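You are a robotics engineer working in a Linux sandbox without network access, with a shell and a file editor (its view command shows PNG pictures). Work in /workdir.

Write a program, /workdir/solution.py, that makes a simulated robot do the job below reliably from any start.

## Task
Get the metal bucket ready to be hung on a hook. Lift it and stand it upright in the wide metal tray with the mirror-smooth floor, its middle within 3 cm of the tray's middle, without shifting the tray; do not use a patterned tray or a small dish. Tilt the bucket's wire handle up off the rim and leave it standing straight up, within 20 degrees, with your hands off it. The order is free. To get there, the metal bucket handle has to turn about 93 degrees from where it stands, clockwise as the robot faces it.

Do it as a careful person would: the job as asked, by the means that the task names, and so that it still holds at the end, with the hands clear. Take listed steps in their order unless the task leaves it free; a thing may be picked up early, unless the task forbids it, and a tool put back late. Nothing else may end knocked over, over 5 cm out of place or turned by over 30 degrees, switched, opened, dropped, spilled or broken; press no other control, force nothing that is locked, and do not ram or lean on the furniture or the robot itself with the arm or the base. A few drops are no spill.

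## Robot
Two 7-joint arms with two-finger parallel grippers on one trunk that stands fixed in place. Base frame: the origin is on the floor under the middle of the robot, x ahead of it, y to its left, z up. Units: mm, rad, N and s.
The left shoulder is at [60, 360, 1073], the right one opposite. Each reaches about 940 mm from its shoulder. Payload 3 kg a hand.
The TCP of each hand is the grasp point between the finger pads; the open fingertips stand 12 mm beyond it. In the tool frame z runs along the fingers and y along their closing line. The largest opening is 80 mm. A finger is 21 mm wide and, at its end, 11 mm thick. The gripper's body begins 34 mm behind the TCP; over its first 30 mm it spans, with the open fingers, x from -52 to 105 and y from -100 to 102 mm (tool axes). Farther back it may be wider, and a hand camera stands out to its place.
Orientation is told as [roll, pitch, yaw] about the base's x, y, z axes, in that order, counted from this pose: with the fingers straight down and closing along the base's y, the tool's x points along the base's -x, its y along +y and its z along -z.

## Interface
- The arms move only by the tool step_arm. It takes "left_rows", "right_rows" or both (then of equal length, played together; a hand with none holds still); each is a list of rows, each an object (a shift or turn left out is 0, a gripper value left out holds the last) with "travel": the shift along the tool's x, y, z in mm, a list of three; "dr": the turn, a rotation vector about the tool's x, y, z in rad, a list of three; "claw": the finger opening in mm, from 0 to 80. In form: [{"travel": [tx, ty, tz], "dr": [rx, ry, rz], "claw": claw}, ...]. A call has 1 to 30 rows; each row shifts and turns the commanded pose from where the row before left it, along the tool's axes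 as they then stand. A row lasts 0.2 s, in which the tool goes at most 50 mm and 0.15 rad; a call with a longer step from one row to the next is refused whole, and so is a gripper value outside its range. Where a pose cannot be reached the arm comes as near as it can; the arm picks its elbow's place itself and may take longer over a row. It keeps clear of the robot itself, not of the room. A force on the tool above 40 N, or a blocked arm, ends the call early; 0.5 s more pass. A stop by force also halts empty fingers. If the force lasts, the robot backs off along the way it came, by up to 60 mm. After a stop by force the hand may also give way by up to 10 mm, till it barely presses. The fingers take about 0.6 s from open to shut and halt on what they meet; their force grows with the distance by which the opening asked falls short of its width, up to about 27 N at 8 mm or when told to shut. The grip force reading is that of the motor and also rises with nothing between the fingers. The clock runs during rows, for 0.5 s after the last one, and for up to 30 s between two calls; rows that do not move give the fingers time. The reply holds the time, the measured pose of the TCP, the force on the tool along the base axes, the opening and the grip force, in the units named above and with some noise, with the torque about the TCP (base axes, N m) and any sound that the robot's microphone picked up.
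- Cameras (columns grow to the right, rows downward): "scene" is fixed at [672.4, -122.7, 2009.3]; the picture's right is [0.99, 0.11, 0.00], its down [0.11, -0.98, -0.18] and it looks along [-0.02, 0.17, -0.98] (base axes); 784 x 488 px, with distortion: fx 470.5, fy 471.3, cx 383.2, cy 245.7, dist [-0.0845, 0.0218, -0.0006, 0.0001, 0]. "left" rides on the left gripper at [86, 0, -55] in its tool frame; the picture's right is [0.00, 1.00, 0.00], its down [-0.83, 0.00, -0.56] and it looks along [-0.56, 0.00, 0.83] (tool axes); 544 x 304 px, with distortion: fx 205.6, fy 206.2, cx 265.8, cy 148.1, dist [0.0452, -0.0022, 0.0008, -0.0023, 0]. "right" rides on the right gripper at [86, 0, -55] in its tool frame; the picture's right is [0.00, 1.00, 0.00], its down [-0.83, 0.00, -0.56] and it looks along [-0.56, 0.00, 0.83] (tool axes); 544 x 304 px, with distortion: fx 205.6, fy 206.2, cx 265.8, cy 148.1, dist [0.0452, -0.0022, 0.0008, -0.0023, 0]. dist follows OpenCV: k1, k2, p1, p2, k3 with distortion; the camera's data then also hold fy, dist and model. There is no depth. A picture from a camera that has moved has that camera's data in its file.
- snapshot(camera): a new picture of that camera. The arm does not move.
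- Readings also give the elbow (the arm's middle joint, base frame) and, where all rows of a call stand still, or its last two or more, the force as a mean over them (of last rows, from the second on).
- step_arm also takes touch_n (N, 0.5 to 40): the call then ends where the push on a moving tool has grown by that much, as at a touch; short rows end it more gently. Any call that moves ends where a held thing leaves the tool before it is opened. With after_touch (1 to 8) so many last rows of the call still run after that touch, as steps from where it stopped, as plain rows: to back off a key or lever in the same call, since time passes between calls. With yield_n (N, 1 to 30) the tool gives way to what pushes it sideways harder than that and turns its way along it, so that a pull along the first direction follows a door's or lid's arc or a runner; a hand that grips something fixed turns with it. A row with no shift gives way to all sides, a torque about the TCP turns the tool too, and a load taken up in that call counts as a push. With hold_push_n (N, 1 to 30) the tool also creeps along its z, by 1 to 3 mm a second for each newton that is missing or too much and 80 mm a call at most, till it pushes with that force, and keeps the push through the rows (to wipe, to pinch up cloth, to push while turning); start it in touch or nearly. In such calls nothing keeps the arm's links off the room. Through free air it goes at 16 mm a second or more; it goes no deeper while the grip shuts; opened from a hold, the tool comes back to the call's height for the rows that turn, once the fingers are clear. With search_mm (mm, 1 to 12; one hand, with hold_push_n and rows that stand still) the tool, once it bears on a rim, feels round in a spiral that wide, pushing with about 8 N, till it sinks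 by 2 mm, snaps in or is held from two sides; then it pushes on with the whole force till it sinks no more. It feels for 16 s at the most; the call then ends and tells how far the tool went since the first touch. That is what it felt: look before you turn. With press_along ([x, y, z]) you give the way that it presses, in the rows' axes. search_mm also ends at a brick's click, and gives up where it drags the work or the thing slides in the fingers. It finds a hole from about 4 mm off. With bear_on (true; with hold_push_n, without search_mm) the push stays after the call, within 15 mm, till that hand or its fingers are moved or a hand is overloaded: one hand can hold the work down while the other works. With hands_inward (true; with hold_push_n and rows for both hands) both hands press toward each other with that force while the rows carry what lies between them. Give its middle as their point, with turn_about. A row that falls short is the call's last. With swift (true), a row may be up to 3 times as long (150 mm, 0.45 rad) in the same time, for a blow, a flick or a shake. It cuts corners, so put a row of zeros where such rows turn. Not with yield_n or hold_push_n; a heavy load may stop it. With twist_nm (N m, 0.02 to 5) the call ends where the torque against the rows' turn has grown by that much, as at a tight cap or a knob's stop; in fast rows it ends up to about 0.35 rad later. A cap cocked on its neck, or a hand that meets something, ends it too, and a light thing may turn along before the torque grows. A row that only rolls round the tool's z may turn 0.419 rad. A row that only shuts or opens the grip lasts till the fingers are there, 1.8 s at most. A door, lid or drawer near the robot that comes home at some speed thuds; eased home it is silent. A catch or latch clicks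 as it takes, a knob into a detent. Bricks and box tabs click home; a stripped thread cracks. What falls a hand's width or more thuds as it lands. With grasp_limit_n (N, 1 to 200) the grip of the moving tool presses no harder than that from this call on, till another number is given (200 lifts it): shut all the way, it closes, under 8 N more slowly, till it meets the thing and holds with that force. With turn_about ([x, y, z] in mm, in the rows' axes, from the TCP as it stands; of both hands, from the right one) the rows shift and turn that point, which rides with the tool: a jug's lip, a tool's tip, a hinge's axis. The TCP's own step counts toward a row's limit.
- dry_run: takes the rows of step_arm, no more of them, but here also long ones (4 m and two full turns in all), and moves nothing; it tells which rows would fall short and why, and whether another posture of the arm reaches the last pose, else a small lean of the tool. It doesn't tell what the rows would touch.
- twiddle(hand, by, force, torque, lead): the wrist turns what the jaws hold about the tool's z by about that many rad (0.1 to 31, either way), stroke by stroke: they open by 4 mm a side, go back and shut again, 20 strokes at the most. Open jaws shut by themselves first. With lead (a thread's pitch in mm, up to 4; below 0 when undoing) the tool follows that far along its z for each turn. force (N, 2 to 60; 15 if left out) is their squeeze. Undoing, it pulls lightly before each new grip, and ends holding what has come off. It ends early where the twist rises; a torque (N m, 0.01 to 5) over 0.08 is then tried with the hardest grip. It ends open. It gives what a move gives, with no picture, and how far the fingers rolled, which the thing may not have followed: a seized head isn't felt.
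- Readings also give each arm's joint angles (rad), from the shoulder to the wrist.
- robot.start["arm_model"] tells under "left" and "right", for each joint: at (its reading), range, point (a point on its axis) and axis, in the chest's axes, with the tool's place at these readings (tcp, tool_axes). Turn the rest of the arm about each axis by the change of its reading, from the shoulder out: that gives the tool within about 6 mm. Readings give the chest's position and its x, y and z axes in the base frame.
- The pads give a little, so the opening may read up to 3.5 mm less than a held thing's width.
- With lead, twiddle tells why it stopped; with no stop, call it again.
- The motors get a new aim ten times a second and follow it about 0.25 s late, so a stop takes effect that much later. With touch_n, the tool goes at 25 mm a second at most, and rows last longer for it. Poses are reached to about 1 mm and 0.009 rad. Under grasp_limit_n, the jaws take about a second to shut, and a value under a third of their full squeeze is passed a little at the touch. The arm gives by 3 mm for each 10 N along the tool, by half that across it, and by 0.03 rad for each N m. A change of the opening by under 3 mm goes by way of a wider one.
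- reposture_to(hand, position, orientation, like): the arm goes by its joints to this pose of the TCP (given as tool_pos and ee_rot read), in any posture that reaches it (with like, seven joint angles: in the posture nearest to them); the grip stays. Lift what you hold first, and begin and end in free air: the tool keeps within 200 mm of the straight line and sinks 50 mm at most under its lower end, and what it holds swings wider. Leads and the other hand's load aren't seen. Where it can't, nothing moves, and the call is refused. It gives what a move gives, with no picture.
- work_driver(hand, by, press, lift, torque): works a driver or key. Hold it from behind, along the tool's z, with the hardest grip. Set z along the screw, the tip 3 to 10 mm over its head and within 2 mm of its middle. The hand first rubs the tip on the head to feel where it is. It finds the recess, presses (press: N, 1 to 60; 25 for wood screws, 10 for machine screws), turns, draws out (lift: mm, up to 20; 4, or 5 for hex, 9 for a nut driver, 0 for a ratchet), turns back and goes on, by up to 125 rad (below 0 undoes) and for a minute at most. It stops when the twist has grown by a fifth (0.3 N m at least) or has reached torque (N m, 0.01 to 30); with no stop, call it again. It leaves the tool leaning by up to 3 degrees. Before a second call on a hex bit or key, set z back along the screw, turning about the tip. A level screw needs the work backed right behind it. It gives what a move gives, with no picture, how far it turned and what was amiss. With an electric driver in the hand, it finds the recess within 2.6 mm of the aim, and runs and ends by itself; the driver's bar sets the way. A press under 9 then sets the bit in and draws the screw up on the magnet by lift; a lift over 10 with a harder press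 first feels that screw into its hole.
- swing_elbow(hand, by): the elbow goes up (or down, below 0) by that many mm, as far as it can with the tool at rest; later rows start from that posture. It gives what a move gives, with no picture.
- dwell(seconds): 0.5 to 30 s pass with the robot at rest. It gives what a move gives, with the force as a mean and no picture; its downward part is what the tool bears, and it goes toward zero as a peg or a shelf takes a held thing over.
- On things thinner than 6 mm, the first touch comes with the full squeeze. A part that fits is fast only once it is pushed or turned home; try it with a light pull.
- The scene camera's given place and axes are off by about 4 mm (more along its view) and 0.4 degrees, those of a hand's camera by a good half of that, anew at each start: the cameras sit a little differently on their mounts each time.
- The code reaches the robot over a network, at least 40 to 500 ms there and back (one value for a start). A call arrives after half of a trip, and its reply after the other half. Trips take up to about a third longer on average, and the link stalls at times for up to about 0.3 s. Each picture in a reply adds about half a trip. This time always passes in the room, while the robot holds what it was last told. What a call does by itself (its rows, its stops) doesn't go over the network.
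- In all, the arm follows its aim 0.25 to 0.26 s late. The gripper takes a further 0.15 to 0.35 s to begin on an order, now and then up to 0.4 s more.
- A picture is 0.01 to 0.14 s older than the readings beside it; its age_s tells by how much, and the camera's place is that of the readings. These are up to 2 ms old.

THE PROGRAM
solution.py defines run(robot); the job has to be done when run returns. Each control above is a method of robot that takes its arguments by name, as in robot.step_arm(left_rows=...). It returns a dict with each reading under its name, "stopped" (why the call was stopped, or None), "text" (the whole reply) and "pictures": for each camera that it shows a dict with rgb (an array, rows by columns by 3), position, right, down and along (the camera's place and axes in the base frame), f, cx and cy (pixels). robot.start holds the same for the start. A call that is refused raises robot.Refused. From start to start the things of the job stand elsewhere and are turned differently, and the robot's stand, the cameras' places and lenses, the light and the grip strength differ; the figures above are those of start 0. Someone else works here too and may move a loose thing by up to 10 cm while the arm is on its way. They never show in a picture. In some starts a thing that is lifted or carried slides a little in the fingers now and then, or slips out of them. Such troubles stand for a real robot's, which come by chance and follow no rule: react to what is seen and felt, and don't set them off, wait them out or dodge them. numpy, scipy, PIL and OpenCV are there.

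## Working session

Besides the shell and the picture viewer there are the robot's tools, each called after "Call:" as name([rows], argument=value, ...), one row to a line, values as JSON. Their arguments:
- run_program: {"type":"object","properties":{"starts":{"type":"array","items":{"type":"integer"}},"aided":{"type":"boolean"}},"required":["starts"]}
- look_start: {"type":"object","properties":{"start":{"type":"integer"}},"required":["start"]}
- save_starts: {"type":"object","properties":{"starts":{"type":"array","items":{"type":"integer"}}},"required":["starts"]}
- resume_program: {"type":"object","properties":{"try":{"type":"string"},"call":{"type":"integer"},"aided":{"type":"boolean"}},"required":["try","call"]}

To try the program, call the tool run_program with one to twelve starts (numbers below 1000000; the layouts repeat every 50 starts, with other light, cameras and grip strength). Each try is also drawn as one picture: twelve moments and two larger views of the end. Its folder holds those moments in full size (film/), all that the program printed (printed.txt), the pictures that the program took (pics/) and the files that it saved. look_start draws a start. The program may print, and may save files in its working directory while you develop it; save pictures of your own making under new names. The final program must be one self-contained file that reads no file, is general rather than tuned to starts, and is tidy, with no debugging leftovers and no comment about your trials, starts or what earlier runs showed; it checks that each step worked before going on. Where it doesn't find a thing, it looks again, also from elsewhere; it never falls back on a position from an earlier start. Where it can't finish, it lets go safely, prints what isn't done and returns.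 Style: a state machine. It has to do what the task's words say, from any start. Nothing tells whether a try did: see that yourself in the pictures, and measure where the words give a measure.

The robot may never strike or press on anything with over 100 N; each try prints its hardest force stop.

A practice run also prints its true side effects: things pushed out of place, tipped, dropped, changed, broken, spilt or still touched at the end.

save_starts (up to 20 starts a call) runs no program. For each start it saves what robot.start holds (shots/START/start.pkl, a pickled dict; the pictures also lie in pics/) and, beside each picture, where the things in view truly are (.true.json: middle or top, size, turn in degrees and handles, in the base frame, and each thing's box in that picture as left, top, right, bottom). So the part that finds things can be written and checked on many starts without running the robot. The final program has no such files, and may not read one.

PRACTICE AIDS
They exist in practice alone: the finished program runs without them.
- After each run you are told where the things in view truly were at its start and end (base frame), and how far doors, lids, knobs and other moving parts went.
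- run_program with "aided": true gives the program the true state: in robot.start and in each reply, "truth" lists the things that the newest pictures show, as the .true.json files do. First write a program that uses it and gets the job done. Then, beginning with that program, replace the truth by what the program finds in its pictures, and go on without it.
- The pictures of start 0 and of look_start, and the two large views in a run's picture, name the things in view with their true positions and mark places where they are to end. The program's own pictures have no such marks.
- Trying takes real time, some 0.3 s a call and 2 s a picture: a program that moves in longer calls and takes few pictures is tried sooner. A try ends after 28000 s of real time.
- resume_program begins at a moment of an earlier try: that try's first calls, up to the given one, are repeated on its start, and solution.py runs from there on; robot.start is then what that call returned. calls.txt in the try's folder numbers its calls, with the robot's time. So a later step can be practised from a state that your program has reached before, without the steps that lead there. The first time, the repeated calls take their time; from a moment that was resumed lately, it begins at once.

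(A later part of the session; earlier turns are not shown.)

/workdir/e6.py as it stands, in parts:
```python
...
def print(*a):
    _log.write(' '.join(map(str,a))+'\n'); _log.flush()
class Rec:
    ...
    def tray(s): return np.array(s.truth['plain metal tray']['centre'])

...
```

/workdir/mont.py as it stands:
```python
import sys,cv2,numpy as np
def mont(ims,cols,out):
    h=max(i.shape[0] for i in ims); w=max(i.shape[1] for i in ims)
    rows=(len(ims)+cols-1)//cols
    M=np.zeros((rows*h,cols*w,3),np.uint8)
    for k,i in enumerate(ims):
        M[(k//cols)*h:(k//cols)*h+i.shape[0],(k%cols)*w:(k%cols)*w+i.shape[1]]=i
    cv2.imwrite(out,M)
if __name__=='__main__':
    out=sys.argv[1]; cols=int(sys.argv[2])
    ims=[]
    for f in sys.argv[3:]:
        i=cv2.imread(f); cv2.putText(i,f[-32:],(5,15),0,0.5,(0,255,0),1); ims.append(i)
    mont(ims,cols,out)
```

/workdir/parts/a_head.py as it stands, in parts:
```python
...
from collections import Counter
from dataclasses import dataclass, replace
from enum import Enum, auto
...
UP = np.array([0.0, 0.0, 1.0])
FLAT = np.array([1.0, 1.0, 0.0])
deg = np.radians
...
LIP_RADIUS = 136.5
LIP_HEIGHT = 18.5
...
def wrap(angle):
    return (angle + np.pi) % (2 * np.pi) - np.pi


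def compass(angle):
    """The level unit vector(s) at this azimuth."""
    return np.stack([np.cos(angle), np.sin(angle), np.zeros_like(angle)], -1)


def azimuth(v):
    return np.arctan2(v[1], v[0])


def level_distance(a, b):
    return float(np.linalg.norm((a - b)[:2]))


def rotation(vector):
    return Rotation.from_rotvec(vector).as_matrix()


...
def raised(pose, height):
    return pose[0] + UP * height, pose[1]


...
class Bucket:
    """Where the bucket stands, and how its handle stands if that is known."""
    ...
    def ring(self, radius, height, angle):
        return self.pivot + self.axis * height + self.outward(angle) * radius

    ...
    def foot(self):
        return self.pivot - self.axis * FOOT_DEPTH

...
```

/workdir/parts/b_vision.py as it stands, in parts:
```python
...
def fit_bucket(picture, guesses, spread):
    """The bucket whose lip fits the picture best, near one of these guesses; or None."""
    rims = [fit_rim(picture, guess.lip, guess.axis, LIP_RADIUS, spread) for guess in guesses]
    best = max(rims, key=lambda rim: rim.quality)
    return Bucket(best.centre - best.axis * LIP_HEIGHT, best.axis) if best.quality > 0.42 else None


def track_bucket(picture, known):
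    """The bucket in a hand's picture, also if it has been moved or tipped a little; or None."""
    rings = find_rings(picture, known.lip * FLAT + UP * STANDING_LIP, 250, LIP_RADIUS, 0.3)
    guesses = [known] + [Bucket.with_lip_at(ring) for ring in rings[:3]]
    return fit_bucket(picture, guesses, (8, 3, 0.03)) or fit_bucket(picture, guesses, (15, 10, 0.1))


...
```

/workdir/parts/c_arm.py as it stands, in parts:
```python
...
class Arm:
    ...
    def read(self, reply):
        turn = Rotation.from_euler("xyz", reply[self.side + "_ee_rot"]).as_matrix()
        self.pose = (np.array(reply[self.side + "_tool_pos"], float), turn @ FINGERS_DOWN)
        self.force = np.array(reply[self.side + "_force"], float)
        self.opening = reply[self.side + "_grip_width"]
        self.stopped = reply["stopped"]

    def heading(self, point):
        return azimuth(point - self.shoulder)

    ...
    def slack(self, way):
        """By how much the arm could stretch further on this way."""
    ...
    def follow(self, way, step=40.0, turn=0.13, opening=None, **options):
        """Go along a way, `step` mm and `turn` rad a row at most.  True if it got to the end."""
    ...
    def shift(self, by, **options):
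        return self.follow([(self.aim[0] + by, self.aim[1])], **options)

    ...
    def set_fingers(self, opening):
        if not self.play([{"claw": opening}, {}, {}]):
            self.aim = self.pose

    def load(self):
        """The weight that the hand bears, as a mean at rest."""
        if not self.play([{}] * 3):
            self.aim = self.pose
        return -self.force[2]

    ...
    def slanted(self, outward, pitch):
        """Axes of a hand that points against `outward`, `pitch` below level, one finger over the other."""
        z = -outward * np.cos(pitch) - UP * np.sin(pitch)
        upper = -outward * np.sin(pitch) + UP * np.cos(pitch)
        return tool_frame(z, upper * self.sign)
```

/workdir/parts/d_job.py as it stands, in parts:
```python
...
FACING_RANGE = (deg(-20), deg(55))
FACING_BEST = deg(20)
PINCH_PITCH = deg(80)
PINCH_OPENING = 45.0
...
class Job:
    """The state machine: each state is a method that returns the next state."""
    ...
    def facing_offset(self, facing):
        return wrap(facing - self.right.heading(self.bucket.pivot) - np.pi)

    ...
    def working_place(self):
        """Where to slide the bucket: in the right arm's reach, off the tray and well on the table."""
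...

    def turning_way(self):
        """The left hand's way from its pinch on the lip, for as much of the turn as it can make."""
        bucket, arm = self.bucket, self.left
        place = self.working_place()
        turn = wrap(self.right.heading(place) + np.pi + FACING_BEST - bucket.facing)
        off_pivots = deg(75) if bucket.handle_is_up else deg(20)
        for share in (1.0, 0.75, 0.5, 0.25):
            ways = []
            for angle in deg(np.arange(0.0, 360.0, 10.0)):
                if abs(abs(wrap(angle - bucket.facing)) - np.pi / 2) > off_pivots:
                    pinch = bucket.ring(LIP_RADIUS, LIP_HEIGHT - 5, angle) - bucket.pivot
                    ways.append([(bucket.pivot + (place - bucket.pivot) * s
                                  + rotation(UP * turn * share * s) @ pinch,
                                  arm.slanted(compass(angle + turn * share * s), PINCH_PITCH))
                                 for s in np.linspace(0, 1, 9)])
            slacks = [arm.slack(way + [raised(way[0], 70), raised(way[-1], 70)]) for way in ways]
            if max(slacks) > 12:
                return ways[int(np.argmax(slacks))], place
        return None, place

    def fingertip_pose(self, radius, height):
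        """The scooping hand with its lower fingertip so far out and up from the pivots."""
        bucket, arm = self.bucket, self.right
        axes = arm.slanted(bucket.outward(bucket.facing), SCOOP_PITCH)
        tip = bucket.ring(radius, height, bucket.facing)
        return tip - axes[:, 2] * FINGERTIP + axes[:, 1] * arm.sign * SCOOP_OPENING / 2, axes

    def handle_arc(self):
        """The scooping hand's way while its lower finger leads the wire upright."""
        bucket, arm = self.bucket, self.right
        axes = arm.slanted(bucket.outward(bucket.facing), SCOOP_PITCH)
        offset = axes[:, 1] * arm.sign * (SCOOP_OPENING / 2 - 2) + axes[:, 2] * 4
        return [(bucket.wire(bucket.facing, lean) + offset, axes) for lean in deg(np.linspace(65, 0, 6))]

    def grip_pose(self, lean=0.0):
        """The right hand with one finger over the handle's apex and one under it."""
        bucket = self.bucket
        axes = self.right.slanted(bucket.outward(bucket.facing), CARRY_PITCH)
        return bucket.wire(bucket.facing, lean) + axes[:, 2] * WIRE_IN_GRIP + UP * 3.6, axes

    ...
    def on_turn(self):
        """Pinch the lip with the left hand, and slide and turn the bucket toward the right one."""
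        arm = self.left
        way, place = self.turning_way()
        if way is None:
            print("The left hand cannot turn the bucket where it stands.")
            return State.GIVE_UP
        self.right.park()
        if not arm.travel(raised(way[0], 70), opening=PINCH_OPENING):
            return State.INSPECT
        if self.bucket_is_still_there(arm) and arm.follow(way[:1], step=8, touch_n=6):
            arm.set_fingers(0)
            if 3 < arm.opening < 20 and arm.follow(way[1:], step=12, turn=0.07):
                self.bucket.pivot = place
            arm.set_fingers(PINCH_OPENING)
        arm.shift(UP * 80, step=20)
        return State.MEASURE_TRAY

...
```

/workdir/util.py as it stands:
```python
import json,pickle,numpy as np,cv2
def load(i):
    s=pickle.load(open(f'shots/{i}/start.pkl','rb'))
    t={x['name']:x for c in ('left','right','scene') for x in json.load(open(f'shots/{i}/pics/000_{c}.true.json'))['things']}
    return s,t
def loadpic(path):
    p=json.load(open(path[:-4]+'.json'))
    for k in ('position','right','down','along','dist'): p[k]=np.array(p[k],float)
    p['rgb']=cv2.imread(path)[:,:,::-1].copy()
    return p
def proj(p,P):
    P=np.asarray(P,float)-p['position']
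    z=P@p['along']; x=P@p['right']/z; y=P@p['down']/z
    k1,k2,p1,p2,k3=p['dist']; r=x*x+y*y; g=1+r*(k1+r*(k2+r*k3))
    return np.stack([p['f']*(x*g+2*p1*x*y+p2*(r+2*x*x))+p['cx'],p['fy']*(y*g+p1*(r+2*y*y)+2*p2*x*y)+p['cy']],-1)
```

View /workdir/start0/pics/000_scene.png

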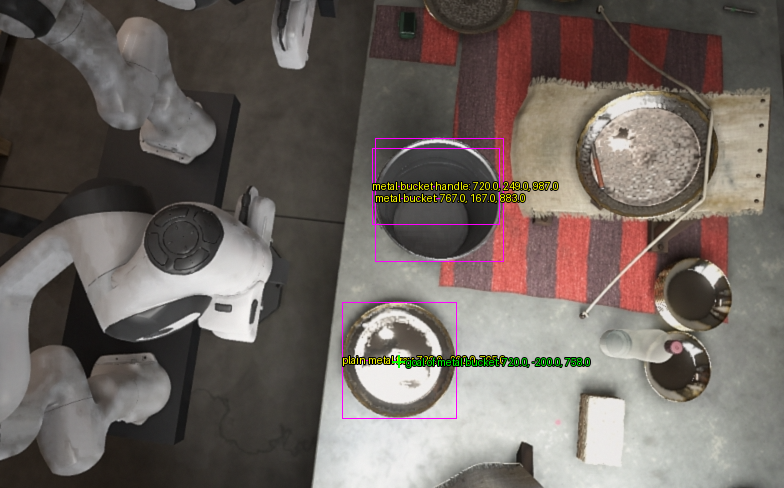

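```bash
cd /workdir && ls runs/012_start26; tail -42 runs/012_start26/log.txt | cut -c1-190; echo ======; grep -n -B14 -A3 "inspect -> INSPECT" runs/012_start28/log.txt | cut -c1-190; echo =====; grep -n -B4 -A6 "out of reach" runs/012_start22/log.txt | cut -c1-220
```

```text
calls.txt
film
film.png
log.txt
pics
printed.txt
rec.pkl
solution.py
        true [736.0, 63.0, 1043.0] tilt 1 facing -141.1 now -0.1 [804.0, -294.0, 765.0]
90s #47 carry -> PLACE pivot [728.2  58.7 993.2] tilt 0.5 facing -143.5 lean 93.0 tray [ 805.  -294.7] w 5.5 F [ 0.   0.3 -9.8] tcp [ 812.3 -292.6 1188.1]
        true [814.0, -292.0, 1043.0] tilt 0 facing -152.7 now 0.8 [804.0, -294.0, 765.0]
      fit r136 [ 810.6 -295.  1064.2] moved [5.3 0.7 1.9] tilt 0.1 q 0.64
      fit r104 [ 812.  -292.4  805.3] moved [ 1.8  3.1 -0.4] tilt 0.1 q 0.31
      fit r145 [ 799.9 -293.6  779.7] moved [-5.2  1.1 -0.3] tilt 0.0 q 0.44
      fit r145 [ 800.4 -293.6  779.7] moved [ 1.4 -1.9 -0.3] tilt 0.0 q 0.44
   stop@55 stopped in row 10 (right hand): the force on the tool changed by as much as was asked; the commanded
107s #58 place -> RELEASE pivot [ 810.6 -295.1 1045.7] tilt 0.1 tray [ 802.5 -294.1] w 5.5 F [ 0.8 -2.1  0.2] tcp [ 802.  -293.1 1140.2]
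        true [804.0, -291.0, 995.0] tilt 0 facing -152.7 now 0.9 [804.0, -294.0, 765.0]
114s #62 release -> MEASURE_TRAY pivot [ 802.  -293.1  992. ] tilt 0.0 tray [ 802.5 -294.1]
        true [805.0, -292.0, 995.0] tilt 0 facing -152.7 now 0.7 [804.0, -294.0, 765.0]
      fit r145 [ 803.9 -297.7  780.2] moved [ 1.5 -3.6  0.2] tilt 0.0 q 0.28
      fit r145 [ 803.3 -298.1  780.2] moved [3.9 5.1 0.2] tilt 0.0 q 0.28
      fit r145 [ 939.4 -199.   780.2] moved [ 7.9 -3.9  0.2] tilt 0.0 q 0.24
118s #65 measure_tray -> INSPECT pivot [ 802.  -293.1  992. ] tilt 0.0 tray [ 803.9 -297.7]
        true [805.0, -292.0, 995.0] tilt 0 facing -152.7 now 0.7 [804.0, -294.0, 765.0]
      fit r136 [ 806.1 -293.2 1012.2] moved [ 4.1 -0.1  1.7] tilt 0.5 q 0.51
      fit r136 [ 806.  -293.1 1012.4] moved [10.   6.   1.9] tilt 0.4 q 0.52
      fit r136 [ 938.3 -556.5 1015.1] moved [ 13.3 -14.4   4.6] tilt 1.0 q 0.58
120s #68 inspect -> INSPECT pivot [ 938.  -556.4  996.6] tilt 1.0 tray [ 803.9 -297.7]
        true [805.0, -292.0, 995.0] tilt 0 facing -152.7 now 0.7 [804.0, -294.0, 765.0]
      fit r136 [ 939.9 -560.  1014.4] moved [ 1.6 -3.5 -0.7] tilt 0.8 q 0.58
      fit r136 [ 945.7 -570.8 1010.5] moved [1.4 0.7 0. ] tilt 0.4 q 0.58
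      fit r136 [ 806.3 -293.4 1011.9] moved [15.  14.1  1.4] tilt 0.5 q 0.52
      fit r136 [ 942.9 -562.9 1016.8] moved [ 4.6 -6.4  1.7] tilt 1.4 q 0.22
      fit r136 [ 809.  -290.6 1011.9] moved [ 5.7 16.9  1.4] tilt 0.6 q 0.50
      fit r136 [ 960.9 -681.2 1010.3] moved [-1.4 -1.7 -0.2] tilt 2.2 q 0.32
120s #70 inspect -> INSPECT pivot [ 809.1 -290.4  993.4] tilt 0.6 tray [ 803.9 -297.7]
        true [805.0, -292.0, 995.0] tilt 0 facing -152.7 now 0.7 [804.0, -294.0, 765.0]
      fit r136 [ 806.5 -293.4 1012.3] moved [-2.6 -2.8  0.4] tilt 0.6 q 0.50
      fit r136 [ 806.6 -293.5 1012.2] moved [12.6  6.1  1.7] tilt 0.6 q 0.50
      fit r136 [ 806.8 -292.4 1013.5] moved [-2.3 -1.8  1.6] tilt 0.9 q 0.55
      fit r136 [ 806.6 -292.2 1013.4] moved [3.5 4.4 2.9] tilt 0.8 q 0.55
      fit r136 [ 934.6  -99.6 1013.6] moved [8.6 5.  3.1] tilt 1.6 q 0.35
      fit r136 [ 975.   -94.8 1015.5] moved [0.9 6.8 5. ] tilt 1.0 q 0.40
      fit r136 [ 804.7 -292.9 1013.8] moved [-2.   0.   0.9] tilt 0.2 q 0.51
      fit r136 [ 805.7 -292.8 1014.5] moved [-1.   0.2  1.6] tilt 0.6 q 0.54
127s #76 inspect -> FINISH pivot [ 805.2 -292.8  995.6] tilt 0.3 facing -153.0 lean 2.0 tray [ 803.9 -297.7]
        true [805.0, -292.0, 995.0] tilt 0 facing -152.7 now 0.7 [804.0, -294.0, 765.0]
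136s #80 finish -> None pivot [ 805.2 -292.8  995.6] tilt 0.3 facing -153.0 lean 2.0 tray [ 803.9 -297.7]
        true [805.0, -292.0, 995.0] tilt 0 facing -152.7 now 0.7 [804.0, -294.0, 765.0]
======
10-      fit r136 [ 744.6  330.1 1011.4] moved [6.6 9.1 0.9] tilt 1.7 q 0.60
11-      fit r136 [ 743.8  333.  1013.5] moved [-0.6  1.4  1.2] tilt 1.3 q 0.68
12-      fit r136 [ 745.1  330.3 1011.2] moved [ 0.7 -1.3 -1.1] tilt 1.9 q 0.61
13-10s #10 inspect -> TURN pivot [744.9 331.8 993.8] tilt 1.5 facing -168.7 lean 93.0 tray [ 669.8 -253. ]
14-        true [744.0, 330.0, 993.0] tilt 2 facing -175.4 now 93.0 [670.0, -250.0, 765.0]
15-      fit r136 [ 742.2  332.2 1014.5] moved [-2.3  0.5  2.1] tilt 1.9 q 0.59
16-34s #20 turn -> MEASURE_TRAY pivot [644.9 171.8 993.8] tilt 1.5 facing -168.7 lean 93.0 tray [ 669.8 -253. ]
17-        true [568.0, 240.0, 990.0] tilt 0 facing -87.7 now 93.0 [670.0, -250.0, 765.0]
18-      fit r145 [ 670.3 -252.   779.5] moved [ 0.5  1.  -0.5] tilt 0.0 q 0.57
19-      fit r145 [ 670.2 -251.9  779.6] moved [ 0.4 -1.9 -0.4] tilt 0.0 q 0.57
20-37s #24 measure_tray -> INSPECT pivot [644.9 171.8 993.8] tilt 1.5 facing -168.7 lean 93.0 tray [ 670.3 -252. ]
21-        true [568.0, 240.0, 990.0] tilt 0 facing -87.7 now 93.0 [670.0, -250.0, 765.0]
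22-      fit r136 [ 641.9  180.2 1011.9] moved [-2.5  8.5 -0.4] tilt 1.8 q 0.15
23-      fit r136 [ 566.5  243.4 1011.2] moved [ 0.1 -0.3  0.7] tilt 0.5 q 0.63
24:39s #27 inspect -> INSPECT pivot [566.4 243.3 992.7] tilt 0.5 tray [ 670.3 -252. ]
25-        true [568.0, 240.0, 990.0] tilt 0 facing -87.7 now 93.0 [670.0, -250.0, 765.0]
26-      fit r136 [ 568.4  243.2 1011.3] moved [ 1.9 -0.1  0.1] tilt 1.1 q 0.60
27-      fit r136 [ 570.3  243.2 1010.1] moved [ 3.8 -3.2 -0.4] tilt 0.8 q 0.60
=====
31-76s #41 raise -> LIFT pivot [637.5 181.  990.2] tilt 0.8 facing -131.7 lean 93.0 tray [ 616.3 -284. ] w 5.0 F [-0.6 -0.2 -3.1] tcp [ 645.9  186.9 1136.3]
32-        true [642.0, 182.0, 992.0] tilt 1 facing -128.1 now -1.0 [623.0, -280.0, 765.0]
33-79s #44 lift -> CARRY pivot [637.5 181.  990.2] tilt 0.8 facing -131.7 lean 93.0 tray [ 616.3 -284. ] w 5.0 F [-0.7  0.4 -9.4] tcp [ 644.5  185.7 1188.4]
34-        true [643.0, 181.0, 1044.0] tilt 2 facing -128.1 now -0.4 [623.0, -280.0, 765.0]
35:   out of reach@46
36-86s #47 carry -> CARRY pivot [637.5 181.  990.2] tilt 0.8 facing -131.7 lean 93.0 tray [ 616.3 -284. ] w 5.0 F [-0.4 -0.2 -9.4] tcp [ 630.7  -89.6 1187.4]
37-        true [629.0, -94.0, 1043.0] tilt 2 facing -139.5 now -0.0 [623.0, -280.0, 765.0]
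38-93s #50 carry -> PLACE pivot [637.5 181.  990.2] tilt 0.8 facing -131.7 lean 93.0 tray [ 616.3 -284. ] w 5.0 F [-0.2  0.  -9.6] tcp [ 623.4 -280.9 1187.4]
39-        true [624.0, -283.0, 1043.0] tilt 2 facing -148.5 now 1.1 [623.0, -280.0, 765.0]
40-      fit r136 [ 624.2 -281.3 1061.8] moved [7.3 3.4 0.1] tilt 1.8 q 0.64
41-      fit r104 [ 627.3 -286.6  803.7] moved [-1.   1.8  0.2] tilt 1.8 q 0.29
```

```bash
cd /workdir && cat recs.py summ.py
```

```text
import pickle,glob,numpy as np,cv2
from mont import mont
def items(run): return pickle.load(open(f'runs/{run}/rec.pkl','rb'))
RUNS=[p.split('/')[1] for p in sorted(glob.glob('runs/0*/rec.pkl'))]
def bgr(pic,S=1,g=0.8):
    i=pic['rgb'][:,:,::-1].copy()
    if S!=1: i=cv2.resize(i,None,fx=S,fy=S,interpolation=cv2.INTER_CUBIC)
    return (255*(i/255.)**g).astype(np.uint8)
def lab(i,t): cv2.putText(i,t,(5,15),0,0.5,(0,255,0),1); return i
exec(open('parts/a_head.py').read())
from util import proj,load
def truth_bucket(t):
    H=t['metal bucket handle']; B=t['metal bucket']
    c=np.array(H['pivot']); ax=unit(c-np.array(B['centre'])); hx=np.array(H['axis'])
    if B['tilt']==0: ax=UP.copy()
    return Bucket(c,ax,wrap(azimuth(hx)-np.pi/2),deg(H['now']))
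def truth_tray(t): return np.array(t['plain metal tray']['centre'])
import sys,re,glob
for d in sorted(sum([glob.glob(f'runs/{a}*') for a in sys.argv[1:]],[])):
    L=open(d+'/log.txt').read().split('\n'); out=[]
    for l in L:
        m=re.match(r'(\d+)s #\d+ (\w+) -> (\w+)',l)
        if m:
            s=m.group(2)[:5]
            w=re.search(r' w ([\d.]+) F \[(.*?)\]',l)
            if w and s in('raise','lift','carry','place','reach'): s+=f"({w.group(1)},{w.group(2).split()[-1]})"
            if s not in('measu',): out.append(s)
        elif re.match(r'\s+(stop|heard|refused|repost|out of|dry)',l):
            t=l.strip()
            out.append('<'+('touch' if 'as much as was asked' in t else t[:70])+'>')
    print(d[5:],' '.join(out))
```

```bash
cd /workdir && head -20 runs/012_start28/log.txt | cut -c1-200; sed -n 10,22p runs/012_start28/calls.txt | cut -c1-250; python3 - <<'E'
import re,glob,numpy as np
for d in sorted(glob.glob('runs/01[012]_*/log.txt')):
    L=open(d).read().split('\n')
    for i,l in enumerate(L):
        if ' turn -> ' in l and 'true' in L[i+1]:
            prev=[k for k in range(i) if 'inspect -> TURN' in L[k]][-1]
            print(d[5:16], L[prev+1].strip()[:62],'| plan',re.search(r'pivot (\[.*?\])',l).group(1),'|',L[i+1].strip()[:60])
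E
```

```text
0s #1 survey -> MEASURE_TRAY pivot [741. 324. 992.] tilt 0.0 tray [ 672. -258.]
        true [744.0, 330.0, 993.0] tilt 2 facing -175.4 now 93.0 [670.0, -250.0, 765.0]
      fit r145 [ 669.8 -253.   779.7] moved [-2.2  5.  -0.3] tilt 0.0 q 0.57
      fit r145 [ 669.8 -252.3  779.6] moved [-2.2 -0.3 -0.4] tilt 0.0 q 0.57
4s #4 measure_tray -> INSPECT pivot [741. 324. 992.] tilt 0.0 tray [ 669.8 -253. ]
        true [744.0, 330.0, 993.0] tilt 2 facing -175.4 now 93.0 [670.0, -250.0, 765.0]
      fit r136 [ 744.   332.8 1013.1] moved [3.  8.8 2.6] tilt 1.2 q 0.68
      fit r136 [ 743.9  333.  1013.4] moved [2.9 3.  2.9] tilt 1.2 q 0.68
      fit r136 [ 744.9  330.3 1011.2] moved [3.9 6.3 0.7] tilt 1.8 q 0.61
      fit r136 [ 744.6  330.1 1011.4] moved [6.6 9.1 0.9] tilt 1.7 q 0.60
      fit r136 [ 743.8  333.  1013.5] moved [-0.6  1.4  1.2] tilt 1.3 q 0.68
      fit r136 [ 745.1  330.3 1011.2] moved [ 0.7 -1.3 -1.1] tilt 1.9 q 0.61
10s #10 inspect -> TURN pivot [744.9 331.8 993.8] tilt 1.5 facing -168.7 lean 93.0 tray [ 669.8 -253. ]
        true [744.0, 330.0, 993.0] tilt 2 facing -175.4 now 93.0 [670.0, -250.0, 765.0]
      fit r136 [ 742.2  332.2 1014.5] moved [-2.3  0.5  2.1] tilt 1.9 q 0.59
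34s #20 turn -> MEASURE_TRAY pivot [644.9 171.8 993.8] tilt 1.5 facing -168.7 lean 93.0 tray [ 669.8 -253. ]
        true [568.0, 240.0, 990.0] tilt 0 facing -87.7 now 93.0 [670.0, -250.0, 765.0]
      fit r145 [ 670.3 -252.   779.5] moved [ 0.5  1.  -0.5] tilt 0.0 q 0.57
      fit r145 [ 670.2 -251.9  779.6] moved [ 0.4 -1.9 -0.4] tilt 0.0 q 0.57
37s #24 measure_tray -> INSPECT pivot [644.9 171.8 993.8] tilt 1.5 facing -168.7 lean 93.0 tray [ 670.3 -252. ]
10 10.4 s snapshot
11 11.6 s dry_run
12 15.6 s step_arm
13 15.7 s dry_run
14 18.7 s step_arm
15 18.8 s snapshot
16 22.3 s step_arm
17 24.1 s step_arm
18 30.4 s step_arm
19 33.0 s step_arm
20 34.4 s step_arm
21 34.5 s snapshot
22 34.6 s dry_run
012_start18 true [817.0, 293.0, 994.0] tilt 1 facing 103.9 now 93.0 [794.0 | plan [769.   82.9 995.8] | true [754.0, 94.0, 992.0] tilt 1 facing -125.6 now 93.0 [794
012_start19 true [764.0, 256.0, 993.0] tilt 1 facing -5.1 now 93.0 [794.0, | plan [733.5  56.3 993.4] | true [723.0, 55.0, 992.0] tilt 1 facing -128.1 now 93.0 [794
012_start20 true [652.0, 304.0, 990.0] tilt 0 facing 90.6 now 93.0 [720.0, | plan [619.9 193.8 992.1] | true [619.0, 193.0, 990.0] tilt 0 facing -111.2 now 93.0 [72
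012_start21 true [647.0, 215.0, 990.0] tilt 0 facing -51.5 now 93.0 [670.0 | plan [627.3 184.9 990.1] | true [630.0, 190.0, 990.0] tilt 0 facing -110.4 now 93.0 [67
012_start22 true [626.0, 190.0, 990.0] tilt 0 facing 68.8 now 93.0 [623.0, | plan [622.8 191.  990.5] | true [637.0, 182.0, 990.0] tilt 0 facing -129.7 now 93.0 [62
012_start23 true [687.0, 177.0, 990.0] tilt 0 facing 177.7 now 93.0 [753.0 | plan [664.9 147.8 993.8] | true [666.0, 135.0, 990.0] tilt 0 facing -128.5 now 93.0 [75
012_start25 true [760.0, 269.0, 993.0] tilt 1 facing -22.4 now 93.0 [720.0 | plan [691.2 119.3 991.7] | true [709.0, 131.0, 992.0] tilt 1 facing -113.0 now 93.0 [72
012_start26 true [758.0, 255.0, 990.0] tilt 0 facing 109.2 now 93.0 [804.0 | plan [726.8  62.9 993.9] | true [728.0, 60.0, 990.0] tilt 0 facing -141.9 now 93.0 [804
012_start27 true [741.0, 74.0, 990.0] tilt 0 facing 12.1 now 93.0 [770.0,  | plan [721.   73.5 990.6] | true [739.0, 75.0, 990.0] tilt 0 facing -118.6 now 93.0 [770
012_start28 true [744.0, 330.0, 993.0] tilt 2 facing -175.4 now 93.0 [670. | plan [644.9 171.8 993.8] | true [568.0, 240.0, 990.0] tilt 0 facing -87.7 now 93.0 [670
```

View /workdir/runs/012_start28/film.png

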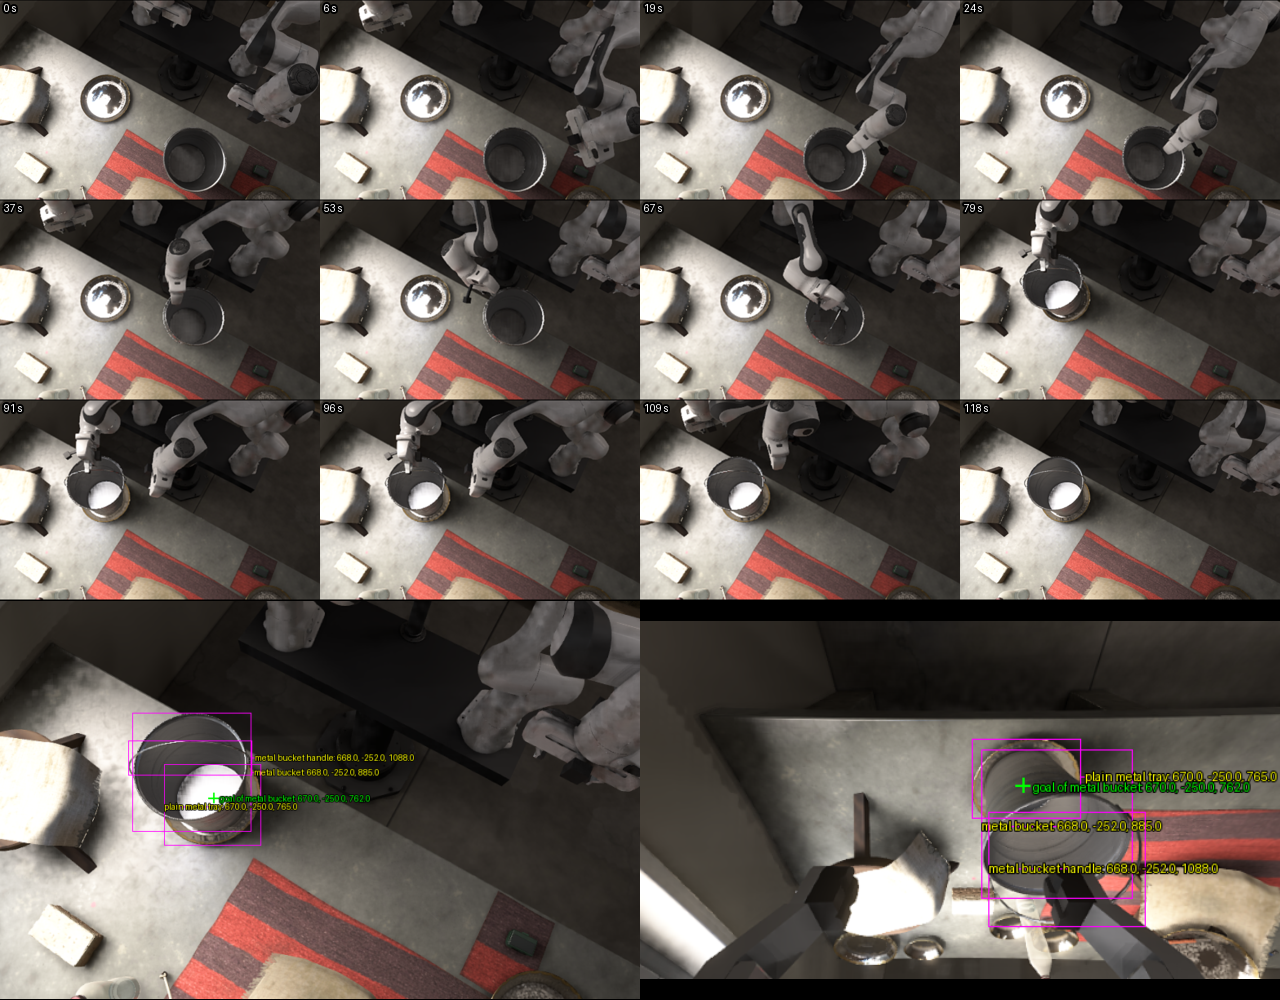

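```bash
cd /workdir && cat > /tmp/p.py <<'E'

def run(robot):
    job=Job(robot)
    job.bucket=Bucket(np.array([743.5,332.,994.9]),UP,deg(-168.7),deg(93)); job.tray=np.array([669.8,-253,780.])
    way,place=job.turning_way()
    arm=job.left
    print('tcp',arm.pose[0],'plan',way[0][0].round(),way[-1][0].round(),place, 'w',arm.opening)
    for pose in way[1:]:
        ok=arm.follow([pose],step=12,turn=0.07)
        o=robot.snapshot(camera='left'); H=[t for t in o['truth'] if t['name']=='metal bucket handle'][0]; B=[t for t in o['truth'] if t['name']=='metal bucket'][0]
        print(ok,arm.pose[0].round(),'z az',np.degrees(azimuth(arm.pose[1][:,2])).round(),'w',arm.opening,'F',arm.force,H['pivot'],B['tilt'],round(np.degrees(wrap(azimuth(H['axis'])-np.pi/2))), 'pinch az', np.degrees(azimuth(arm.pose[0]-H['pivot'])).round())
E
cat parts/a_head.py parts/b_vision.py parts/c_arm.py parts/d_job.py /tmp/p.py > solution.py; grep -n "__main__\|^def run" solution.py
```

```text
865:def run(robot):
868:def run(robot):
```

Call:
resume_program(try="012_start28", call=17, aided=true)

```text
start 28: the program ran to its end; ended at 36 s after 16 calls; force stops 0; side effects: bucket is still touched; picture: runs/014_start28/film.png
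truly, at the start (base frame, mm): metal bucket middle [748.0, 330.0, 883.0], turned -86.0 degrees; plain metal tray middle [670.0, -250.0, 765.0], turned -90.0 degrees; metal bucket handle middle [652.0, 323.0, 985.0], turned to 93.0 degrees (shut 93.0, open -93.0)
truly, at the end (base frame, mm): metal bucket middle [645.0, 167.0, 882.0], turned -38.0 degrees; plain metal tray middle [670.0, -250.0, 765.0], turned -90.0 degrees; metal bucket handle middle [589.0, 92.0, 986.0], turned to 93.0 degrees (shut 93.0, open -93.0)
truly, parts that move: metal bucket handle turns from 93 (shut) to -93 (open) degrees: 93 at the start, 93 to 93 on the way, 93 at the end; green case lid turns from 0 (shut) to 115 (open) degrees: -0 at the start, -0 to -0 on the way, -0 at the end
tcp [ 615.8  378.3 1004.2] plan [ 615.  379. 1008.] [ 527.  102. 1008.] [643.5 172.  994.9] w 8.2
True [ 598.  345. 1006.] z az -12.0 w 8.1 F [-0.1  0.9 -3.3] [727.0, 304.0, 994.0] 1 -173 pinch az 163.0
True [ 583.  310. 1007.] z az -4.0 w 8.1 F [ 0.4  3.5 -3.1] [716.0, 284.0, 994.0] 1 -166 pinch az 169.0
True [ 569.  276. 1008.] z az 3.0 w 8.2 F [-1.7  3.9  0.2] [704.0, 266.0, 996.0] 4 -159 pinch az 176.0
True [ 557.  240. 1008.] z az 6.0 w 8.2 F [ 0.7  3.3 -0.8] [693.0, 246.0, 996.0] 4 -153 pinch az -177.0
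True [ 547.  205. 1008.] z az 12.0 w 8.2 F [-0.5  2.7  0. ] [681.0, 225.0, 996.0] 3 -146 pinch az -171.0
True [ 539.  170. 1008.] z az 18.0 w 8.1 F [ 1.3  2.6 -0.5] [669.0, 206.0, 995.0] 3 -140 pinch az -165.0
True [ 532.  135. 1008.] z az 24.0 w 8.1 F [1.4 3.1 0.3] [658.0, 184.0, 994.0] 2 -134 pinch az -159.0
True [ 526.  102. 1006.] z az 31.0 w 8.1 F [-1.5  3.  -0.3] [646.0, 165.0, 992.0] 1 -128 pinch az -153.0
```

```bash
cd /workdir && cat > /tmp/p.py <<'E'

def run(robot):
    job=Job(robot); arm=job.left
    def tell(tag):
        o=robot.snapshot(camera='left'); H=[t for t in o['truth'] if t['name']=='metal bucket handle'][0]; B=[t for t in o['truth'] if t['name']=='metal bucket'][0]
        print(tag,arm.pose[0].round(),'w',arm.opening,'F',arm.force,H['pivot'],B['tilt'],round(np.degrees(wrap(azimuth(H['axis'])-np.pi/2))))
    tell('after drag')
    arm.set_fingers(PINCH_OPENING); tell('opened')
    for k in range(4):
        arm.shift(UP*20,step=20); tell('up')
E
cat parts/a_head.py parts/b_vision.py parts/c_arm.py parts/d_job.py /tmp/p.py > solution.py
```

```text
(no output)
```

Call:
resume_program(try="012_start28", call=18, aided=true)

```text
start 28: the program ran to its end; ended at 37 s after 11 calls; force stops 0; side effects: none; picture: runs/015_start28/film.png
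truly, at the start (base frame, mm): metal bucket middle [748.0, 330.0, 883.0], turned -86.0 degrees; plain metal tray middle [670.0, -250.0, 765.0], turned -90.0 degrees; metal bucket handle middle [652.0, 323.0, 985.0], turned to 93.0 degrees (shut 93.0, open -93.0)
truly, at the end (base frame, mm): metal bucket middle [580.0, 237.0, 880.0], turned -3.0 degrees; plain metal tray middle [670.0, -250.0, 765.0], turned -90.0 degrees; metal bucket handle middle [575.0, 145.0, 985.0], turned to 93.0 degrees (shut 93.0, open -93.0)
truly, parts that move: metal bucket handle turns from 93 (shut) to -93 (open) degrees: 93 at the start, 93 to 93 on the way, 93 at the end; green case lid turns from 0 (shut) to 115 (open) degrees: -0 at the start, -0 to -0 on the way, -0 at the end
after drag [ 528.  102. 1004.] w 9.2 F [0.4 3.6 3.9] [645.0, 168.0, 1010.0] 17 -125
opened [ 528.  103. 1006.] w 45.5 F [0.4 1.7 3. ] [580.0, 238.0, 990.0] 0 -93
up [ 528.  100. 1023.] w 44.9 F [ 0.2  0.5 -0.4] [580.0, 237.0, 990.0] 0 -93
up [ 527.  102. 1044.] w 44.9 F [1.3 1.3 0.7] [580.0, 237.0, 990.0] 0 -93
up [ 528.  102. 1063.] w 44.9 F [-0.6 -0.3 -0.9] [580.0, 237.0, 990.0] 0 -93
up [ 528.  102. 1084.] w 44.9 F [ 0.1 -0.6  0.2] [580.0, 237.0, 990.0] 0 -93
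```

```bash
cd /workdir && cp -r parts parts_v1 && python3 - <<'E'
import re
def sub(path, old, new):
    s=open(path).read(); assert s.count(old)==1, (path, old[:50], s.count(old)); open(path,'w').write(s.replace(old,new))
J='parts/d_job.py'; C='parts/c_arm.py'; V='parts/b_vision.py'; A='parts/a_head.py'
sub(A,'from dataclasses import dataclass, replace','from dataclasses import dataclass')
sub(C,'''        self.force = np.array(reply[self.side + "_force"], float)
''','''        self.force = np.array(reply.get(self.side + "_mean force", reply[self.side + "_force"]), float)
''')
sub(V,'''    best = max(rims, key=lambda rim: rim.quality)
    return Bucket(best.centre - best.axis * LIP_HEIGHT, best.axis) if best.quality > 0.42 else None''',
'''    best = max(rims, key=lambda rim: rim.quality - level_distance(rim.centre, guesses[0].lip) / 1500)
    return Bucket(best.centre - best.axis * LIP_HEIGHT, best.axis) if best.quality > 0.42 else None''')
sub(V,'"""The bucket whose lip fits the picture best, near one of these guesses; or None."""','"""The bucket whose lip fits the picture best near one of these guesses, the first preferred; or None."""')
sub(V,'STANDING_LIP, 250, LIP_RADIUS, 0.3)','STANDING_LIP, 150, LIP_RADIUS, 0.3)')

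s=open(J).read()
a=s.index('    def turning_way(self):'); b=s.index('    def fingertip_pose(')
s=s[:a]+'''    def dragging_way(self, angle, turn, slide):
        """The left hand's way from a pinch on the lip at this azimuth, or None if the bucket would tip.

        The bucket turns flat on its foot.  It slides when the pinch leads, with that side a little raised.
        """
        bucket = self.bucket
        turns = np.linspace(0, turn, 13)
        askew = abs(wrap(angle + turns - azimuth(slide)))
        leading = askew.argmin()
        distance = np.linalg.norm(slide)
        if distance > 25 and askew[leading] > deg(20):
            return None
        lift = UP * 12 * (distance > 25)
        stops = ([(0, a) for a in turns[:leading + 1]]
                 + [(lift, turns[leading]), (slide + lift, turns[leading])]
                 + [(slide, a) for a in turns[leading:]])
        pinch = bucket.ring(LIP_RADIUS, LIP_HEIGHT - 5, angle) - bucket.pivot
        return [(bucket.pivot + offset + rotation(UP * a) @ pinch,
                 self.left.slanted(compass(angle + a), PINCH_PITCH)) for offset, a in stops]

    def turning_way(self, place):
        """The left hand's way that takes the bucket to a place, with as much of the turn as it can make."""
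        bucket, arm = self.bucket, self.left
        turn = wrap(self.right.heading(place) + np.pi + FACING_BEST - bucket.facing)
        angles = deg(np.arange(0.0, 360.0, 5.0))
        off_pivots = abs(abs(wrap(angles - bucket.facing)) - np.pi / 2)
        angles = angles[off_pivots > deg(75 if bucket.handle_is_up else 20)]
        for share in (1.0, 0.75, 0.5, 0.25, 0.0):
            ways = [self.dragging_way(angle, turn * share, place - bucket.pivot) for angle in angles]
            ways = [way for way in ways if way]
            slacks = [arm.slack(way + [raised(way[0], 70), raised(way[-1], 70)]) for way in ways]
            if max(slacks, default=0) > 12:
                return ways[int(np.argmax(slacks))]
        return None

'''+s[b:]
open(J,'w').write(s)
sub(J,'''        way, place = self.turning_way()
''','''        place = self.working_place()
        way = self.turning_way(place)
''')
E
cat > t12.py <<'E'
import numpy as np, pickle, json, glob, collections
src=''.join(open(f'parts/{p}.py').read() for p in ('a_head','b_vision','c_arm','d_job')); exec(src)
class R: pass
r=R(); r.start=pickle.load(open('shots/0/start.pkl','rb'))
job=Job(r); rng=np.random.default_rng(0); cnt=collections.Counter()
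import time; t=time.time()
for k in range(150):
    p=np.array([rng.uniform(620,850),rng.uniform(0,400),990.]); job.tray=np.array([np.clip(p[0]+rng.uniform(-80,80),600,810),rng.uniform(-300,-175),780.])
    if level_distance(p,job.tray)<270: continue
    job.bucket=Bucket(p.copy(),UP,rng.uniform(-np.pi,np.pi),deg(93)); n=0; f0=job.bucket.facing
    while True:
        b=job.bucket
        ok=FACING_RANGE[0] < job.facing_offset(b.facing) < FACING_RANGE[1] and job.right.slack(job.handle_arc() + [raised(job.grip_pose(), 60)])>=8
        if ok or n>5: break
        place=job.working_place(); way=job.turning_way(place); n+=1
        if way is None: n=-1; break
        b.facing+=wrap(azimuth(way[-1][1][:,2])-azimuth(way[0][1][:,2])); b.pivot=place
    cnt[n]+=1
    if n not in(0,1): print(n,p.round(),round(np.degrees(f0)),job.tray.round(),job.bucket.pivot.round(),round(np.degrees(job.facing_offset(job.bucket.facing))))
print(cnt,time.time()-t)
E
python3 t12.py
```

```text
-1 [830. 243. 990.] 157 [ 810. -232.  780.] [830. 243. 990.] -61
-1 [801.  96. 990.] -59 [ 810. -293.  780.] [801.  96. 990.] 89
-1 [794. 199. 990.] -31 [ 799. -202.  780.] [794. 199. 990.] 112
-1 [789. 284. 990.] 82 [ 810. -286.  780.] [789. 284. 990.] -139
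-1 [794. 205. 990.] 123 [ 810. -292.  780.] [794. 205. 990.] -95
2 [811.   4. 990.] 55 [ 789. -290.  780.] [751.  14. 990.] 20
2 [792. 344. 990.] 61 [ 752. -282.  780.] [722.  74. 990.] 20
-1 [845. 236. 990.] 62 [ 810. -277.  780.] [845. 236. 990.] -155
-1 [804. 129. 990.] -50 [ 810. -272.  780.] [804. 129. 990.] 97
-1 [809. 359. 990.] 76 [ 810. -295.  780.] [809. 359. 990.] -148
-1 [799. 355. 990.] 10 [ 810. -255.  780.] [799. 355. 990.] 146
-1 [798. 328. 990.] -80 [ 782. -263.  780.] [798. 328. 990.] 57
-1 [850. 310. 990.] -125 [ 810. -268.  780.] [850. 310. 990.] 14
-1 [788. 210. 990.] 92 [ 783. -272.  780.] [788. 210. 990.] -126
-1 [841. 184. 990.] -156 [ 810. -296.  780.] [841. 184. 990.] -11
2 [840. 287. 990.] 109 [ 810. -182.  780.] [760. 127. 990.] 20
Counter({1: 109, 0: 14, -1: 13, 2: 3}) 13.101714372634888
```

```bash
cd /workdir && python3 - <<'E'
J='parts/d_job.py'
s=open(J).read()
a=s.index('    def dragging_way(self'); b=s.index('    def fingertip_pose(')
s=s[:a]+'''    def dragging_way(self, angle, before, slide, after):
        """The left hand's way from a pinch on the lip at this azimuth: a turn, a slide and a turn.

        The bucket turns flat on its foot, and slides with the pinched side a little raised.
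        """
        bucket = self.bucket
        lift = UP * min(12.0, np.linalg.norm(slide) / 4)
        stops = ([(0, turned) for turned in np.linspace(0, before, 2 + int(abs(before) * 4))]
                 + [(lift, before), (slide + lift, before)]
                 + [(slide, before + turned) for turned in np.linspace(0, after, 2 + int(abs(after) * 4))])
        pinch = bucket.ring(LIP_RADIUS, LIP_HEIGHT - 5, angle) - bucket.pivot
        return [(bucket.pivot + offset + rotation(UP * turned) @ pinch,
                 self.left.slanted(compass(angle + turned), PINCH_PITCH)) for offset, turned in stops]

    def turning_way(self, place):
        """The best way to take the bucket to a place, with as much of the turn as the hand can make.

        The pinch has to lead on the slide: dragged sideways, the bucket would tip.
        """
        bucket, arm = self.bucket, self.left
        slide = place - bucket.pivot
        far = np.linalg.norm(slide) > 25
        whole_turn = wrap(self.right.heading(place) + np.pi + FACING_BEST - bucket.facing)
        off_pivots = deg(75) if bucket.handle_is_up else deg(20)
        for turn in whole_turn * np.linspace(1, 0, 5):
            choices = []
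            for askew in range(-40, 41, 10) if far else range(0, 360, 10):
                for before in np.linspace(0, turn, 7 if far else 1):
                    angle = azimuth(slide) + deg(askew) - before
                    if abs(abs(wrap(angle - bucket.facing)) - np.pi / 2) > off_pivots:
                        way = self.dragging_way(angle, before, slide, turn - before)
                        slack = arm.slack(way + [raised(way[0], 70), raised(way[-1], 70)])
                        if slack > 12:
                            choices.append((min(slack, 80) - 2 * far * abs(askew), way))
            if choices:
                return max(choices, key=lambda choice: choice[0])[1]
        return None

'''+s[b:]
open(J,'w').write(s)
E
python3 t12.py
```

```text
2 [811.   4. 990.] 55 [ 789. -290.  780.] [751.  14. 990.] 20
2 [792. 344. 990.] 61 [ 752. -282.  780.] [722.  74. 990.] 20
2 [845. 236. 990.] 62 [ 810. -277.  780.] [755.  26. 990.] 20
-1 [804. 129. 990.] -50 [ 810. -272.  780.] [804. 129. 990.] 97
2 [840. 287. 990.] 109 [ 810. -182.  780.] [760. 127. 990.] 20
Counter({1: 120, 0: 14, 2: 4, -1: 1}) 15.682660818099976
```

```bash
cd /workdir && cat > t13.py <<'E'
import numpy as np, pickle
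src=''.join(open(f'parts/{p}.py').read() for p in ('a_head','b_vision','c_arm','d_job')); exec(src)
class R: pass
r=R(); r.start=pickle.load(open('shots/0/start.pkl','rb'))
job=Job(r)
for d in (760,790,820,840,860,880):
    row=[]
    for off in (-20,0,20,40,55):
        h=deg(30); job.bucket=Bucket(job.right.shoulder*FLAT+compass(h)*d+UP*991,UP,h+np.pi+deg(off),deg(93))
        row.append(round(job.right.slack(job.handle_arc() + [raised(job.grip_pose(), 60)])))
    print(d,row)
E
python3 t13.py; grep -h "inspect -> RAISE" runs/01[012]*/log.txt | python3 -c "
import sys,re,numpy as np
for l in sys.stdin:
    p=np.array(re.search(r'pivot \[(.*?)\]',l).group(1).split(),float); print(round(np.hypot(p[0]-60,p[1]+360)),end=' ')"
```

```text
760 [120, 126, 120, 100, 77]
790 [91, 97, 91, 72, 48]
820 [62, 68, 62, 43, 20]
840 [43, 49, 43, 24, 1]
860 [23, 29, 23, 4, -19]
880 [4, 10, 4, -15, -38]
795 789 808 873 831 781 785 791 791 782 851 813 788 806 788 
```

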